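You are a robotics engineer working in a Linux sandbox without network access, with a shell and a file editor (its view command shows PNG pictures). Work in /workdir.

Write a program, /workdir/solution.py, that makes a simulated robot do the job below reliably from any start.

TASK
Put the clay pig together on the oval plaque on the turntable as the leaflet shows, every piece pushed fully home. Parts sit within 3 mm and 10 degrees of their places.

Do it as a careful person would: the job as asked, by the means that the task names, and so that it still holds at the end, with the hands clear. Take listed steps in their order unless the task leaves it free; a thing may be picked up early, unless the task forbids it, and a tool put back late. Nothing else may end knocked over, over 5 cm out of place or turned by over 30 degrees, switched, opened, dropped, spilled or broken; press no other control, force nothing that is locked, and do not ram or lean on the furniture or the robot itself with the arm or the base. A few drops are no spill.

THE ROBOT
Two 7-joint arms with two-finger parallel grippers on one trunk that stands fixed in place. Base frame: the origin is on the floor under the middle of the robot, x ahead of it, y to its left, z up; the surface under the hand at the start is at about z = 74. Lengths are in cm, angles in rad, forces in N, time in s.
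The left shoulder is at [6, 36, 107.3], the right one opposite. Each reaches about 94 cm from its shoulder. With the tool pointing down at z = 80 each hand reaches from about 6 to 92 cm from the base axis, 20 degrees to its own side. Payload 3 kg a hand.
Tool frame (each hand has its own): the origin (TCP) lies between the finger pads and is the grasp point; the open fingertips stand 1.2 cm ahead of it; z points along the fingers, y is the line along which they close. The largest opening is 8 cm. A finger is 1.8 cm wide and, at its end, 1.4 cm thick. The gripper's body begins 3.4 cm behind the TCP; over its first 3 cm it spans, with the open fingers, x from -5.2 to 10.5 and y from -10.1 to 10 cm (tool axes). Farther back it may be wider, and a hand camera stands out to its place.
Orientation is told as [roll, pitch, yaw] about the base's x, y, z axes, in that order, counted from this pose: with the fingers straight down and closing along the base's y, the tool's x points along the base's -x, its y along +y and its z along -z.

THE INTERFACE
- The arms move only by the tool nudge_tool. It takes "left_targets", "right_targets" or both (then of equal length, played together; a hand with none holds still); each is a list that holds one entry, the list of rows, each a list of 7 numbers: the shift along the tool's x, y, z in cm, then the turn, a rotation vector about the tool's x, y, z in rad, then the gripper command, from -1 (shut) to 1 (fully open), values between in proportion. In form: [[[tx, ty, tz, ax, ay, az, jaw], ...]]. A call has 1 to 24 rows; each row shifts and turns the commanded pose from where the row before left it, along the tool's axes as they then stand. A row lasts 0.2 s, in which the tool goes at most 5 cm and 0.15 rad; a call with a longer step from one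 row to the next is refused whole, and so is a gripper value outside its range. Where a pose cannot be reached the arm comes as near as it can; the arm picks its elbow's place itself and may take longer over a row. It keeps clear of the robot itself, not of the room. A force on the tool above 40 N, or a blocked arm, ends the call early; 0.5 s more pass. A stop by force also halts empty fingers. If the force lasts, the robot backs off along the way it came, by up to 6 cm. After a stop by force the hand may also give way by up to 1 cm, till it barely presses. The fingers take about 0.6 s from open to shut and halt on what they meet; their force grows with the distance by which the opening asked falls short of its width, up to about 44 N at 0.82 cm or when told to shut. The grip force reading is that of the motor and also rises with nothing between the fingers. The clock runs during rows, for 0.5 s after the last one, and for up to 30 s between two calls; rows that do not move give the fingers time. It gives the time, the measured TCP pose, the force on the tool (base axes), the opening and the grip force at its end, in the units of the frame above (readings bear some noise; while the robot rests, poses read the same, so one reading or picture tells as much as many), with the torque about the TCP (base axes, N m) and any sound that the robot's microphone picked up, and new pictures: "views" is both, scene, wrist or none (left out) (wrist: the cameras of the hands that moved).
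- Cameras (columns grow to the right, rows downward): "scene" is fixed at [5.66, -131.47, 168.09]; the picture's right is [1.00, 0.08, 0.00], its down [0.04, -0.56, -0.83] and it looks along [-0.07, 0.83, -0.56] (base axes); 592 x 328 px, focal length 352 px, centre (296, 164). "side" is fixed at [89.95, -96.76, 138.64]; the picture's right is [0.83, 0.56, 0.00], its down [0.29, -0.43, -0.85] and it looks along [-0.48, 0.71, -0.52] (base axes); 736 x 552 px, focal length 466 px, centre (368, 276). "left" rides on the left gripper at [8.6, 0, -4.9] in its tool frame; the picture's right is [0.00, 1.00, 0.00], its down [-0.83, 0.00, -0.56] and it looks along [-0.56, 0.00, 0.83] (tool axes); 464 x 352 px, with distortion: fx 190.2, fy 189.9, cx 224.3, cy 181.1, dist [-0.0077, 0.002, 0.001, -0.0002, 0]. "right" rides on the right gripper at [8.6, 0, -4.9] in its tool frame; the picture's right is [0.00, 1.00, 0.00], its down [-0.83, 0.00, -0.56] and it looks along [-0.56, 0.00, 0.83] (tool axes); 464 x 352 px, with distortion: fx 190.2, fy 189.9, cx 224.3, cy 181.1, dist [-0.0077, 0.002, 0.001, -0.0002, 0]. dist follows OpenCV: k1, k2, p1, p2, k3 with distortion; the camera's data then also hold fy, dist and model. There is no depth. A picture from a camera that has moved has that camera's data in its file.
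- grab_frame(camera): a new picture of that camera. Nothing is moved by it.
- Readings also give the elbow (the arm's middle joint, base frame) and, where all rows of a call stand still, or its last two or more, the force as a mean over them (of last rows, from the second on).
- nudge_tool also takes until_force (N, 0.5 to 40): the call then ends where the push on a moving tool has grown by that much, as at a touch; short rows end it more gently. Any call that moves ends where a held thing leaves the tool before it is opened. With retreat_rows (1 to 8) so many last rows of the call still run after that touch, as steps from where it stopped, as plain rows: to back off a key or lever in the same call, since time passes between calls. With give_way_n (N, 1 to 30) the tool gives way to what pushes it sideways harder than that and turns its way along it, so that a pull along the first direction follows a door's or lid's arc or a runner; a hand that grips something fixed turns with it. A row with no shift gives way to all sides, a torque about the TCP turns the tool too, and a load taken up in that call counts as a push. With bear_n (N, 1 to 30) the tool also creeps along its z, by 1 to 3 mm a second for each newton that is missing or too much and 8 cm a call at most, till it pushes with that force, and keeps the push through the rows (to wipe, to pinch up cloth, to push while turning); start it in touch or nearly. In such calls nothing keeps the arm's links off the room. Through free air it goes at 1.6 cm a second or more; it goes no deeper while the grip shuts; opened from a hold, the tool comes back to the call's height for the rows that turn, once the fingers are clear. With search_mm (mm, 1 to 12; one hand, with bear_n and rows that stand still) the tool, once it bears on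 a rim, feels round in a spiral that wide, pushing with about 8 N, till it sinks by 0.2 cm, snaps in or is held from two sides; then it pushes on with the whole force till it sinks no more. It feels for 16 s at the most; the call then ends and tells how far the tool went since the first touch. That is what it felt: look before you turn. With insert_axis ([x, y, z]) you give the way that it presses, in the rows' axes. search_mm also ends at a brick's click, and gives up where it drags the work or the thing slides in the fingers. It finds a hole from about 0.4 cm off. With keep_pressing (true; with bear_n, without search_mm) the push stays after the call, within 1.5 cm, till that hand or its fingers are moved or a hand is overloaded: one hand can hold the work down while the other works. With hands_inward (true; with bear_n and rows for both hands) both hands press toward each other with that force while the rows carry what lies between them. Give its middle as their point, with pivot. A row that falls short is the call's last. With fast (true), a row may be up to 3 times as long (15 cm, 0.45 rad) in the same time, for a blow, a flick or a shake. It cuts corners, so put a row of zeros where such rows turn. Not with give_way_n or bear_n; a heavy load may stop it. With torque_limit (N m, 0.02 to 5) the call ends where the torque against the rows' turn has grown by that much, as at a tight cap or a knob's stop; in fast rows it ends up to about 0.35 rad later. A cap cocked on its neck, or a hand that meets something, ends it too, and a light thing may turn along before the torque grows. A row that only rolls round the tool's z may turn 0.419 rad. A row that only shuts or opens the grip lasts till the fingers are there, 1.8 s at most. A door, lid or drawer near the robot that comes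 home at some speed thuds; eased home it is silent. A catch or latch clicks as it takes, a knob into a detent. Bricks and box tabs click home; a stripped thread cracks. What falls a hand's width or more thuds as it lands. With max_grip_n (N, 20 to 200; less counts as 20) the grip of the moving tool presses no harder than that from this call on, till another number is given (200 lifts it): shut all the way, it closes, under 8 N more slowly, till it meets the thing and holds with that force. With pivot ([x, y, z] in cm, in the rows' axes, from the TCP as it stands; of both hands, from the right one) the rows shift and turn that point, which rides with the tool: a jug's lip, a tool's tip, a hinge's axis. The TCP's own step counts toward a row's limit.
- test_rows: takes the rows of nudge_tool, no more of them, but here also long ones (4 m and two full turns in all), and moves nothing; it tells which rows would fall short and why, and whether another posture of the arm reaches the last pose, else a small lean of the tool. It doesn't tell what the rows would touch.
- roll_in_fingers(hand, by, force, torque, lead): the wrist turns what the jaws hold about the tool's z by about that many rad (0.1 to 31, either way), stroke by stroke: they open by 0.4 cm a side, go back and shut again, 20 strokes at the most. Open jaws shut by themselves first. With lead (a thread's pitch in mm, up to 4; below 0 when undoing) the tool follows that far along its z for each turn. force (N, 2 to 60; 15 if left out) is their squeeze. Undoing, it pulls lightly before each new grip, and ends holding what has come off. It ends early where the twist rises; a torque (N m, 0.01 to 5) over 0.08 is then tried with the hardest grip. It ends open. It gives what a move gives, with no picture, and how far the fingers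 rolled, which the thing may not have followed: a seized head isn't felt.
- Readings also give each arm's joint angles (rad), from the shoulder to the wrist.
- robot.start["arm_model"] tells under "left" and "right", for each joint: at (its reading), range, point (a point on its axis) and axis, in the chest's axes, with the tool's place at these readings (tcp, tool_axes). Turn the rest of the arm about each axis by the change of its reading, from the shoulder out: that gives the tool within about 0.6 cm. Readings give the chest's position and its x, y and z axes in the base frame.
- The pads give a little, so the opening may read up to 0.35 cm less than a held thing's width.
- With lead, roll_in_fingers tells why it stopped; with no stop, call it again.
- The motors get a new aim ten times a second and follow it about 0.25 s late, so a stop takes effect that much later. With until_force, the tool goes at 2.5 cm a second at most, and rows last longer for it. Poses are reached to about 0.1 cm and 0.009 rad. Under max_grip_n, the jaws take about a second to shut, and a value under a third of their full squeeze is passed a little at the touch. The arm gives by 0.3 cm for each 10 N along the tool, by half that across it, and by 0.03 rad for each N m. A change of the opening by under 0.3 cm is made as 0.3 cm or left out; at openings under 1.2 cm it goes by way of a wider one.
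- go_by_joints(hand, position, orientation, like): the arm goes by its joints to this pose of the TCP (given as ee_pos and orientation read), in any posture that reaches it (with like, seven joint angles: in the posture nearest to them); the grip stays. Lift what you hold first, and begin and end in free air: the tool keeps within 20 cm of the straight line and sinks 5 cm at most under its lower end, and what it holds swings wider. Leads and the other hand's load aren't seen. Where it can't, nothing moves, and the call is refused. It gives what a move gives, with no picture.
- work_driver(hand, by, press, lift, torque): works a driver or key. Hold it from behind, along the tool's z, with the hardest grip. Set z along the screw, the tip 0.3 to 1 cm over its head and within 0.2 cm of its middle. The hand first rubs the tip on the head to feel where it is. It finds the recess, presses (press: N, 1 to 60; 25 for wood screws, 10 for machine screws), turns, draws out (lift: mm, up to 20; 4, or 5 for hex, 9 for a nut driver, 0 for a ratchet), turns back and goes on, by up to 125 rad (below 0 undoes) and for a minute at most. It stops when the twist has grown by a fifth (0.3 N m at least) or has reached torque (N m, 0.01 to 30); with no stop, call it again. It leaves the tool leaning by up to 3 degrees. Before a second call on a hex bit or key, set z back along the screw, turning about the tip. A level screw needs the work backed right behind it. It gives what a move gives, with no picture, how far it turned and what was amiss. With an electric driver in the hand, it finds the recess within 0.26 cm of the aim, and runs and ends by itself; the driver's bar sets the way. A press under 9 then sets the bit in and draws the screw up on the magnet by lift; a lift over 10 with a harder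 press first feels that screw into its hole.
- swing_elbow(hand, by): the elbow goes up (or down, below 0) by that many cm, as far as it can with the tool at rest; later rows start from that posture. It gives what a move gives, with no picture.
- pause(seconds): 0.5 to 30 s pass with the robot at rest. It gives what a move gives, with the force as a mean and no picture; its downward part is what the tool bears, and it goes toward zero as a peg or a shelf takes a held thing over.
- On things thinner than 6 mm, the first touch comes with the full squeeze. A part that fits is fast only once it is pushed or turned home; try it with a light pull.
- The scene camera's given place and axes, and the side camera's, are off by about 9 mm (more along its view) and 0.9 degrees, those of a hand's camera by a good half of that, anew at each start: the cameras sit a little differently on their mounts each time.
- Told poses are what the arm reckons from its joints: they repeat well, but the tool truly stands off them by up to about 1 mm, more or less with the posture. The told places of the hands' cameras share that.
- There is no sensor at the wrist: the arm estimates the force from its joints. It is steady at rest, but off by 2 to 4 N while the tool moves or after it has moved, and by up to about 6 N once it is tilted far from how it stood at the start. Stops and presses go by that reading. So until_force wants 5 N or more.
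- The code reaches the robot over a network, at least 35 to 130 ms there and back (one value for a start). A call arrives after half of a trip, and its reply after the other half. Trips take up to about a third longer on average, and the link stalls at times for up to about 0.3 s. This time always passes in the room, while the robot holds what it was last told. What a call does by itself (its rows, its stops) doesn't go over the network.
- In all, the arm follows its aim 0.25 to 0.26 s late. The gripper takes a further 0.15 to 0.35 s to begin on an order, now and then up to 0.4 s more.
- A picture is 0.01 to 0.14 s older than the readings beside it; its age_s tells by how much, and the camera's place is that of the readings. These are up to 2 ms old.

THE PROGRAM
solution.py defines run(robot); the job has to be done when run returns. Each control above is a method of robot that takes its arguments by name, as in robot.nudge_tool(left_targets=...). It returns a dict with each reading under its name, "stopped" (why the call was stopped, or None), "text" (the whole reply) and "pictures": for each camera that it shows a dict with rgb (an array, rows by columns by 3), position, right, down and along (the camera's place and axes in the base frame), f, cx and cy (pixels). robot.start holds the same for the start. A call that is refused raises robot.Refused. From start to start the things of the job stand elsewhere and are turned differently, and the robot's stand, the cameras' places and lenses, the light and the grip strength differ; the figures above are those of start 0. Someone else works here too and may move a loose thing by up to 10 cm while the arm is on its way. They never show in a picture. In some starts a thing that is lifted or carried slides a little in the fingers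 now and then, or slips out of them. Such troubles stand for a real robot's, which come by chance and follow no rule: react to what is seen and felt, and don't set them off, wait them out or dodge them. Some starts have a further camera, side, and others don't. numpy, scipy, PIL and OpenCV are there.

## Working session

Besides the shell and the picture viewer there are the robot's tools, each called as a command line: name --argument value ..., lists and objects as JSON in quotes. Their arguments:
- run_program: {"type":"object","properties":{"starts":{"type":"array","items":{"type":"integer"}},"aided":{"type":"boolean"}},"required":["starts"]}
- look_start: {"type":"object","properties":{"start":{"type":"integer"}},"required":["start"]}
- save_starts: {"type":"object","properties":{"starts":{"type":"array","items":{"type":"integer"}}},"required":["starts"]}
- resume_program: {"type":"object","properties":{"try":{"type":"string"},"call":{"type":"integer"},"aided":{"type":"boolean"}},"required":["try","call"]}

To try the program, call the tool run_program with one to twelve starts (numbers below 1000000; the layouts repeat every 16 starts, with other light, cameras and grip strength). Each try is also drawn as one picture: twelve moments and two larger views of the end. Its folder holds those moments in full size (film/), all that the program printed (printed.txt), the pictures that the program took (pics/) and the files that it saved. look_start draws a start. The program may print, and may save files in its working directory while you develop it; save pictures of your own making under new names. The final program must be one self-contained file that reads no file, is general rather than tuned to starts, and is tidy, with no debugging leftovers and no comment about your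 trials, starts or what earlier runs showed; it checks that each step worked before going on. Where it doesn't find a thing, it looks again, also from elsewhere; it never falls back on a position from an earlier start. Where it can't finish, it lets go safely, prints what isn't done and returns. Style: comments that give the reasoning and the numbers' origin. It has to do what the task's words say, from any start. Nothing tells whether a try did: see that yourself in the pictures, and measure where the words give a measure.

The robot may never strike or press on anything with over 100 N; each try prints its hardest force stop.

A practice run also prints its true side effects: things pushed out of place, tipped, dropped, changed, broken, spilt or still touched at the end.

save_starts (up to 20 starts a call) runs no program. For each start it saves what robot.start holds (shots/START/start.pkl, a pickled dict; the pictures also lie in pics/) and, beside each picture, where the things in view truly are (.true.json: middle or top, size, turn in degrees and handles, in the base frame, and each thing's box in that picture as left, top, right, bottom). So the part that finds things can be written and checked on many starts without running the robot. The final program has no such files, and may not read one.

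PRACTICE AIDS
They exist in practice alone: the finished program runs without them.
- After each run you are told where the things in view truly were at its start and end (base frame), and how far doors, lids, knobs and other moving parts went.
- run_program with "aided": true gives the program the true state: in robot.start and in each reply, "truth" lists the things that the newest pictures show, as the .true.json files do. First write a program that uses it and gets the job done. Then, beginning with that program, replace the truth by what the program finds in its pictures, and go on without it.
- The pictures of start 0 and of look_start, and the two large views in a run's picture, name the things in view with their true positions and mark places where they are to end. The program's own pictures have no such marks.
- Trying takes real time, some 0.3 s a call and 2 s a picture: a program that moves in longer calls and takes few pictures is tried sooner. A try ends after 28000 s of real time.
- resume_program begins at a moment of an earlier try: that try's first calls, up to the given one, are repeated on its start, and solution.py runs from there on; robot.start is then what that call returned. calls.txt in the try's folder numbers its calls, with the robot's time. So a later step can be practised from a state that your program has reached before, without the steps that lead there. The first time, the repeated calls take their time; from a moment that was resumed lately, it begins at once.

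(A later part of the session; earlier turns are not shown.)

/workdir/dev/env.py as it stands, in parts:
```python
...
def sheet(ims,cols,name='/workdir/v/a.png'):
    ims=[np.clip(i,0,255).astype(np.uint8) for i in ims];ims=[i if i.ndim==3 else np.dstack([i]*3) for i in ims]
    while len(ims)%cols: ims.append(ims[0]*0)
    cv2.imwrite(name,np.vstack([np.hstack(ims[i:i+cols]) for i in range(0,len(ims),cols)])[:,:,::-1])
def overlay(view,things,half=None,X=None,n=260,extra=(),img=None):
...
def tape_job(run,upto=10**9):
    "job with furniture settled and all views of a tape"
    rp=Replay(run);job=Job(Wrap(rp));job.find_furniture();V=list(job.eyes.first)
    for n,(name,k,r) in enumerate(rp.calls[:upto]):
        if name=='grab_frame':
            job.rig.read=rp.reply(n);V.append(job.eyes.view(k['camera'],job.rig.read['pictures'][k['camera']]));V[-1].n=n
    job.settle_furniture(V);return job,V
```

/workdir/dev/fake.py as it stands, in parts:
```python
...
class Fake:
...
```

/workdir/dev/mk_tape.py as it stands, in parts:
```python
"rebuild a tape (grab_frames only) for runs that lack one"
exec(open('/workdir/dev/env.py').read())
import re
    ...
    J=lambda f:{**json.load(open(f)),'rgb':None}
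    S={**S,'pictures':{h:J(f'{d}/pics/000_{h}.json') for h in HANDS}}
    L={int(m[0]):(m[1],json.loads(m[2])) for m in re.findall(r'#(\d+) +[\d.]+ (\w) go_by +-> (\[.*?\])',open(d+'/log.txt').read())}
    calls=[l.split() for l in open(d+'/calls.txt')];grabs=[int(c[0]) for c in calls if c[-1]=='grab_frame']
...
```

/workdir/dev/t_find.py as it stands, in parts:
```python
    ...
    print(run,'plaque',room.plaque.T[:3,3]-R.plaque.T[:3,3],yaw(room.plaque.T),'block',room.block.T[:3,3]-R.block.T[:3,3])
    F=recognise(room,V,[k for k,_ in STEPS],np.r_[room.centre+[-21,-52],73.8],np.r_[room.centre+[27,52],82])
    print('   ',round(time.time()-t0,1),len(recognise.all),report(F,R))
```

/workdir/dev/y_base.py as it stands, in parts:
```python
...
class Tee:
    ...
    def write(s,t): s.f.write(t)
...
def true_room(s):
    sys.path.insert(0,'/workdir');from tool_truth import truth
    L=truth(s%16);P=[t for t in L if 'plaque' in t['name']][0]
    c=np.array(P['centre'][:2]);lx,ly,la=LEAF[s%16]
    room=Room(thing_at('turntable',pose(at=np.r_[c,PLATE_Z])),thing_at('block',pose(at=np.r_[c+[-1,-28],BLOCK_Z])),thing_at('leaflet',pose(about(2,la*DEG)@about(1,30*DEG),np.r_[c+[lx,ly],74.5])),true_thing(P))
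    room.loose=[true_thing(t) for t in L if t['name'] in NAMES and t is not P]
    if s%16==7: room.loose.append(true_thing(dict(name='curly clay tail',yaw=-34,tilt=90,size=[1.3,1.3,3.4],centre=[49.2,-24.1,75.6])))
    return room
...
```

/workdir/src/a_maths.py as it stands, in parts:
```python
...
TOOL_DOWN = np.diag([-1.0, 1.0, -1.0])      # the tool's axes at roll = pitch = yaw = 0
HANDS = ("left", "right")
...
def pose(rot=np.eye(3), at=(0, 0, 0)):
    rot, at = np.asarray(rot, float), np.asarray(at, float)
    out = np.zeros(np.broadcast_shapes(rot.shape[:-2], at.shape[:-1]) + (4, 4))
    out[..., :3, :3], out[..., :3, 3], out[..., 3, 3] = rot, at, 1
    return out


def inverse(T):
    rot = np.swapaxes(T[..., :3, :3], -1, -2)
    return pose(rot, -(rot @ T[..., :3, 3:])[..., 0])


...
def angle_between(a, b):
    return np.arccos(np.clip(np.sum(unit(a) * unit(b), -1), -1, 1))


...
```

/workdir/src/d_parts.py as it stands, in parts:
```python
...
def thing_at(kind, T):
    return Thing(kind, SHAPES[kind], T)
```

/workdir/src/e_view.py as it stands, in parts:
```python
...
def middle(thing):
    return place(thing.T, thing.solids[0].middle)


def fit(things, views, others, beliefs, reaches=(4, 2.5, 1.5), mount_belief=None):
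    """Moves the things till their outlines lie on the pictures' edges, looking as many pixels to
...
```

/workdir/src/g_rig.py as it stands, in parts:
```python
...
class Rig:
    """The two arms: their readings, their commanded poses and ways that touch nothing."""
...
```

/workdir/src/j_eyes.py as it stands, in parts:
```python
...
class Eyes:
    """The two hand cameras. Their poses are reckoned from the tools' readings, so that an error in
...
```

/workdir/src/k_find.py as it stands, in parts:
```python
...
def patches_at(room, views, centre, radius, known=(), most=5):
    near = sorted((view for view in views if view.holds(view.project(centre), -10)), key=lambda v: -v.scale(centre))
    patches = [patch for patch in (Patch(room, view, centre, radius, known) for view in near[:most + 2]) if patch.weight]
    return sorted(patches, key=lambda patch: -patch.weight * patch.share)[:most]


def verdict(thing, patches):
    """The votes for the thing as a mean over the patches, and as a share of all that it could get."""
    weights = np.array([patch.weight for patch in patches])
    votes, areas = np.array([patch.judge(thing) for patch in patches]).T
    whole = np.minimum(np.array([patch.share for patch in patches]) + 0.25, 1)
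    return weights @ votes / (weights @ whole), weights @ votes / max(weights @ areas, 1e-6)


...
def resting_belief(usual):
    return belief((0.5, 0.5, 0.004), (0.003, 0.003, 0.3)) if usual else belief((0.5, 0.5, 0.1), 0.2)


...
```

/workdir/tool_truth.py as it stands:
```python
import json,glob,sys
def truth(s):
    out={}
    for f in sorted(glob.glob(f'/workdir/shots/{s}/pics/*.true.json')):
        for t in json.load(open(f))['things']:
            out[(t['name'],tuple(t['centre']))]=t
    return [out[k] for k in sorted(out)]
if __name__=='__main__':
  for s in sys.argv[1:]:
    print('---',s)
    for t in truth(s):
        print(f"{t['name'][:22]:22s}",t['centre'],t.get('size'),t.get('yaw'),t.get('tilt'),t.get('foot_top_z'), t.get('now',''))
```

```bash
cd /workdir; export OPENBLAS_NUM_THREADS=1
python3 - <<'E'
s=open('dev/mk_tape.py').read()
s=s.replace("""    S={**S,'pictures':{h:J(f'{d}/pics/000_{h}.json') for h in HANDS}}
""","""    M=Eyes(Rig(Fake(s%16))).mounts
    ax=lambda p:Rotation.from_matrix(np.array([p['right'],p['down'],p['along']]).T).as_matrix()
    S={**S,'pictures':{h:J(f'{d}/pics/000_{h}.json') for h in HANDS}}
    for h in HANDS:
        T=pose(ax(S['pictures'][h]),S['pictures'][h]['position'])@inverse(M[h]);print(np.array(S[h+'_ee_pos'])-T[:3,3])
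        S[h+'_ee_pos']=T[:3,3].tolist();S[h+'_orientation']=Rotation.from_matrix(T[:3,:3]@TOOL_DOWN).as_euler('xyz').tolist()
""")
open('dev/mk_tape.py','w').write(s)
s=open('dev/t_find.py').read()
s=s.replace("    F=recognise","    if np.abs(room.plaque.T[:3,3]-R.plaque.T[:3,3]).max()>.4: continue\n    F=recognise")
open('dev/t_find.py','w').write(s)
E
python3 dev/mk_tape.py $(ls runs | grep ^015) | tr '\n' ' '
(python3 dev/t_find.py 015_start32 015_start34 015_start35 > /tmp/a.txt 2>&1 &) ; python3 dev/t_find.py 015_start36 015_start39 015_start43; sleep 5; cat /tmp/a.txt
```

```text
[-5.85 -7.54  0.68] [-5.21  4.95  5.81] [-0.26 -3.29  5.29] [1.71 6.82 0.38] [14.67 -0.58  5.93] [-5.43  9.3  -6.25] [ 1.82 -0.61  7.18] [ 3.52 -6.73  2.71] [-13.55  -8.38   3.25] [ 2.66 -0.35  8.29] [-14.01  -1.77   6.53] [ 3.39 -4.23  5.02] 015_start36 plaque [0.05 0.01 0.12] -90.4 block [0.   0.02 0.05]
    13.9 200  median 0.8
015_start39 plaque [ 0.03 -0.    0.09] -89.9 block [0.04 0.   0.  ]
    10.7 157  median 0.7
015_start43 plaque [-0.02 -0.06  0.11] -90.0 block [ 0.01  0.04 -0.05]
       ear [15.51 -8.14 75.5 ] [-0.97 -0.22  0.  ] [('ear', 2.95, 0.7, 1.0, 13), ('arm', 2.46, 0.53, 1.0, 6), ('ear', 2.34, 0.54, 1.0, 149), ('tai', 2.27, 0.67, 1.0, 15)]
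    11.3 157 ear 0.3/13/13 median 0.8
015_start32 plaque [ 0.07 -0.03  0.07] -89.9 block [ 0.04 -0.07 -0.02]
    12.0 158  median 1.1
015_start34 plaque [0.06 0.12 0.06] -89.9 block [0.06 0.06 0.03]
       ear [-10.83 -24.19  75.5 ] [ 0.28 -0.96  0.  ] [('arm', 2.95, 0.57, 1.0, 1), ('ear', 2.8, 0.58, 1.0, 14), ('ear', 2.31, 0.47, 1.0, 158), ('ear', 2.25, 0.48, 1.0, 100)]
    12.0 161 ear 1.3/15/15 median 1.1
015_start35 plaque [0.   0.01 0.06] -89.9 block [ 0.02 -0.06  0.01]
       trotter [22.05 15.02 75.2 ] [0.91 0.42 0.  ] [('tro', 3.99, 0.74, 1.0, 89), ('tro', 3.89, 0.87, 0.0, 176), ('tro', 3.23, 0.61, 1.0, 89), ('arm', 2.99, 0.63, 1.0, 65)]
    11.9 166 tro 1.6/90/71 median 0.8
```

```bash
cd /workdir; export OPENBLAS_NUM_THREADS=1; cat > /tmp/t.py <<'E'
exec(open('/workdir/dev/env.py').read())
ims=[]
for run,s,ix in(('015_start34',34,1),('015_start43',43,1),('015_start32',32,0)):
    job,V=tape_job(run);R=true_room(s);t=[t for t in R.loose if t.kind=='ear'][ix]
    P=patches_at(job.room,V,middle(t),3.6,most=5)
    f=thing_at('ear',t.T.copy());fit([f],[p.view for p in P],[job.room.turntable,job.room.block],[resting_belief(True)],(4,2))
    print(verdict(t,P),verdict(f,P),np.degrees(angle_between(f.T[:3,2],t.T[:3,2])),middle(f)-middle(t))
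    ims+=[overlay(p.view,[t],2.8,middle(t),n=250) for p in P]+[np.zeros((250,250,3))]*(5-len(P))
sheet(ims,5)
E
python3 /tmp/t.py; python3 tool_truth.py 2 | grep ear
```

```text
(np.float64(3.460493643712361), np.float64(0.7031519685497377)) (np.float64(3.819516632229311), np.float64(0.7779693011224859)) 0.9605893257501312 [-0.09  0.15 -0.  ]
(np.float64(3.7234624727242287), np.float64(0.8778180035748613)) (np.float64(3.743854028335707), np.float64(0.8869475160743671)) 0.052284465250627334 [0.01 0.03 0.  ]
(np.float64(4.003863575307156), np.float64(0.873365029318893)) (np.float64(4.2633943774096785), np.float64(0.9274459073475497)) 0.8590875893589555 [ 0.   -0.11  0.  ]
clay ear               [47.7, -43.5, 75.5] [2.1, 1.2, 3.9] -86.0 90 [74.9, 76.1] 
clay ear               [49.1, -33.6, 75.5] [2.1, 1.2, 3.9] 16.0 90 [74.9, 76.1] 
```

View /workdir/v/a.png

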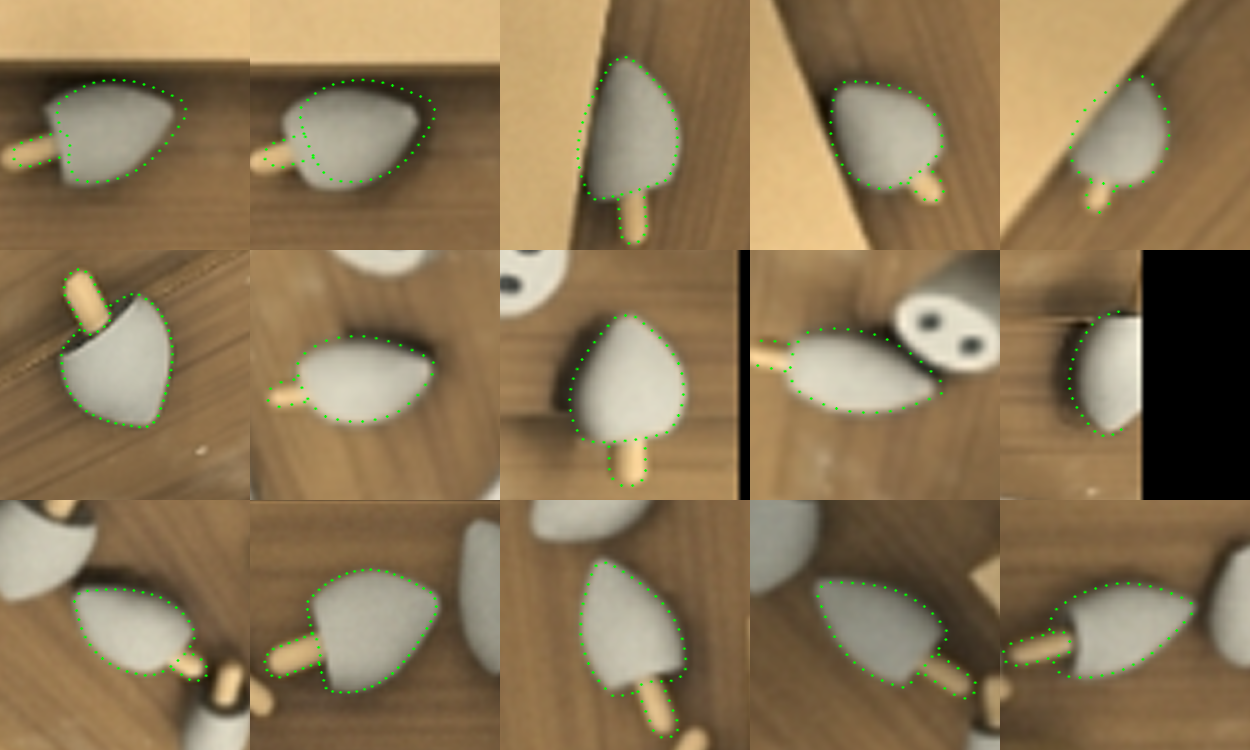

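```bash
cd /workdir
cat dev/plan_all.py; cat dev/e9.py | cut -c1-260; grep -h "j[0-5]\.[0-9]" runs/012_start0/log.txt | cut -c1-210 | sed -n 1,14p
```

```text
import glob,sys
for f in sorted(glob.glob('/workdir/src/[a-w]_*.py')): exec(open(f).read())
exec(open('/workdir/dev/y_base.py').read());exec(open('/workdir/dev/fake.py').read())
def desc(p):
    G=inverse(p.part.T)@p.pick.T;ax=G[2,:3];c=place(inverse(G),KINDS[p.part.kind].waist*EZ)
    el=lambda T:f"el{np.degrees(np.arcsin(-T[2,2])):3.0f} az{np.degrees(np.arctan2(T[1,2],T[0,2])):4.0f} cam{np.degrees(np.arctan2(T[1,0],T[0,0])):4.0f}"
    return f"{p.hand[0]} {p.cost:5.1f} phi {np.degrees(np.arctan2(ax[0],-ax[2])):4.0f} uw {c[0]:5.2f} {c[2]:4.2f} op {p.pick.opening:.1f} pick {el(p.pick.T)} {p.pick.cost:4.1f} seat {el(p.seat.T)} {p.seat.cost:4.1f}"
if __name__=='__main__':
  for s in map(int,sys.argv[1:]):
    rig=Rig(Fake(s));room=rig.room=true_room(s);print('--',s)
    for kind,goal in STEPS:
        t=time.time();goal=room.plaque.T@goal;parts=[p for p in room.loose if p.kind==kind]
        if not parts: print(kind,'missing');continue
        plans=[p for p in [plan_move(rig,p,goal,KINDS[kind].stroke) for p in parts] if p]
        p=min(plans,key=lambda p:p.cost) if plans else None
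        part=p.part if p else parts[0]
        print(f"{kind:8s}{time.time()-t:4.1f}s tilt {np.degrees(np.arccos(part.T[2,2])):3.0f}",desc(p) if p else f'NONE {part.T[:2,3]-room.centre}')
        room.loose.remove(part);room.built.append(thing_at(kind,goal))
SURVEY=[(-13,35,0,15),(9,35,-45,25),(-2,26,-90,10),(7,12,-75,28),(-15,11,-20,8)]
def run(robot):
    import os
    s=int(os.getcwd().split('start')[-1]) if 'start' in os.getcwd() else 2
    x=X(robot,s);P=x.room.centre;t0=time.time()
    x.room.leaflet=pose(about(1,30*DEG),np.r_[P+[18,3],74.4])
    for h,side in(('left',1),('right',-1)):
        if h=='left': x.park('right')
        else: x.park('left')
        for cx,cy,yaw,back in SURVEY:
            R=about(2,side*yaw*DEG)@about(1,back*DEG)@TOOL_DOWN
            try: x.go(h,pose(R,np.r_[P+[cx,side*cy],97]-R@[8.6,0,-4.9]));x.shot(h,'survey')
            except Setback as e: print('setback',e,cx,cy)
    print('real',time.time()-t0,time.strftime('%X'))
#2  124.9 l nudge 1r [0. 0. 0.] j3.3  -> [60.77, -3.06, 84.03] F[-1.53, 0.83, 0.17] M[-0.16, -0.14, 0.25] g3.33/0.0 
#3  126.1 l nudge 3r [ 0.01  0.01 -6.  ] j3.3  -> [60.81, -2.99, 90.07] F[-0.8, -0.3, -1.4] M[-0.21, -0.06, 0.04] g3.33/0.1 
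#6  134.5 r nudge 1r [0. 0. 0.] j3.3  -> [37.98, -35.96, 107.99] F[-0.64, -0.21, -0.71] M[0.47, 0.01, 0.13] g3.24/0.0 
#8  138.6 r nudge 4r [0.  0.  5.5] j3.3  -> [47.96, -26.37, 77.31] F[0.7, 3.1, -0.1] M[-0.11, -0.04, 0.34] g3.24/0.1 
#10  139.8 r nudge 1r [0. 0. 0.] j0.0  -> [47.96, -26.38, 77.3] F[0.75, 2.89, -0.22] M[-0.1, -0.03, 0.33] g1.53/44.1 
#12  141.5 r nudge 5r [ 2.44  0.   -8.67] j0.0  -> [49.19, -23.35, 85.73] F[0.7, 1.9, -1.7] M[-0.15, 0.17, 0.13] g1.53/44.1 
#16  145.9 r nudge 3r [-1.28  0.    1.67] j0.0  -> [62.25, -4.58, 87.64] F[-1.6, 0.4, -0.5] M[0.12, -0.13, -0.23] g1.53/44.2 
#18  147.4 r nudge 4r [-0.32  0.    0.41] j0.0 {'until_force': 8} -> [62.54, -4.28, 87.37] F[-1.3, 0.2, -0.6] M[0.2, -0.13, -0.13] g1.53/43.8 
#19  148.4 r nudge 2r [-0.12 -0.    0.16] j0.0 {'until_force': 8} -> [62.63, -4.1, 87.31] F[-1.2, -0.1, 0.1] M[0.25, -0.11, -0.1] g1.53/44.0 
#20  149.6 r nudge 3r [-0.18  0.    0.24] j0.0 {'until_force': 8} -> [62.89, -3.94, 87.2] F[-1.5, 0.4, -0.8] M[0.21, -0.03, -0.14] g1.53/44.3 
#21  150.5 r nudge 2r [-0.18 -0.    0.24] j0.0 {'until_force': 8} -> [63.04, -3.72, 87.05] F[-1.4, 0.5, 0.2] M[0.1, -0.22, -0.2] g1.53/43.9 
#22  151.7 r nudge 3r [-0.18  0.    0.24] j0.0 {'until_force': 8} -> [63.25, -3.54, 86.92] F[-1.9, -0.7, 1.2] M[0.2, -0.22, -0.06] g1.53/44.2 
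#23  152.7 r nudge 2r [-0.12  0.    0.16] j0.0 {'until_force': 8} -> [63.34, -3.45, 86.9] F[-2.5, -2.4, 1.6] M[0.22, -0.2, -0.03] g1.53/44.4 
#25  154.2 r nudge 1r [0. 0. 0.] j2.5  -> [63.33, -3.44, 86.9] F[-1.1, -0.64, -0.31] M[0.19, -0.18, -0.04] g2.52/0.1 
```

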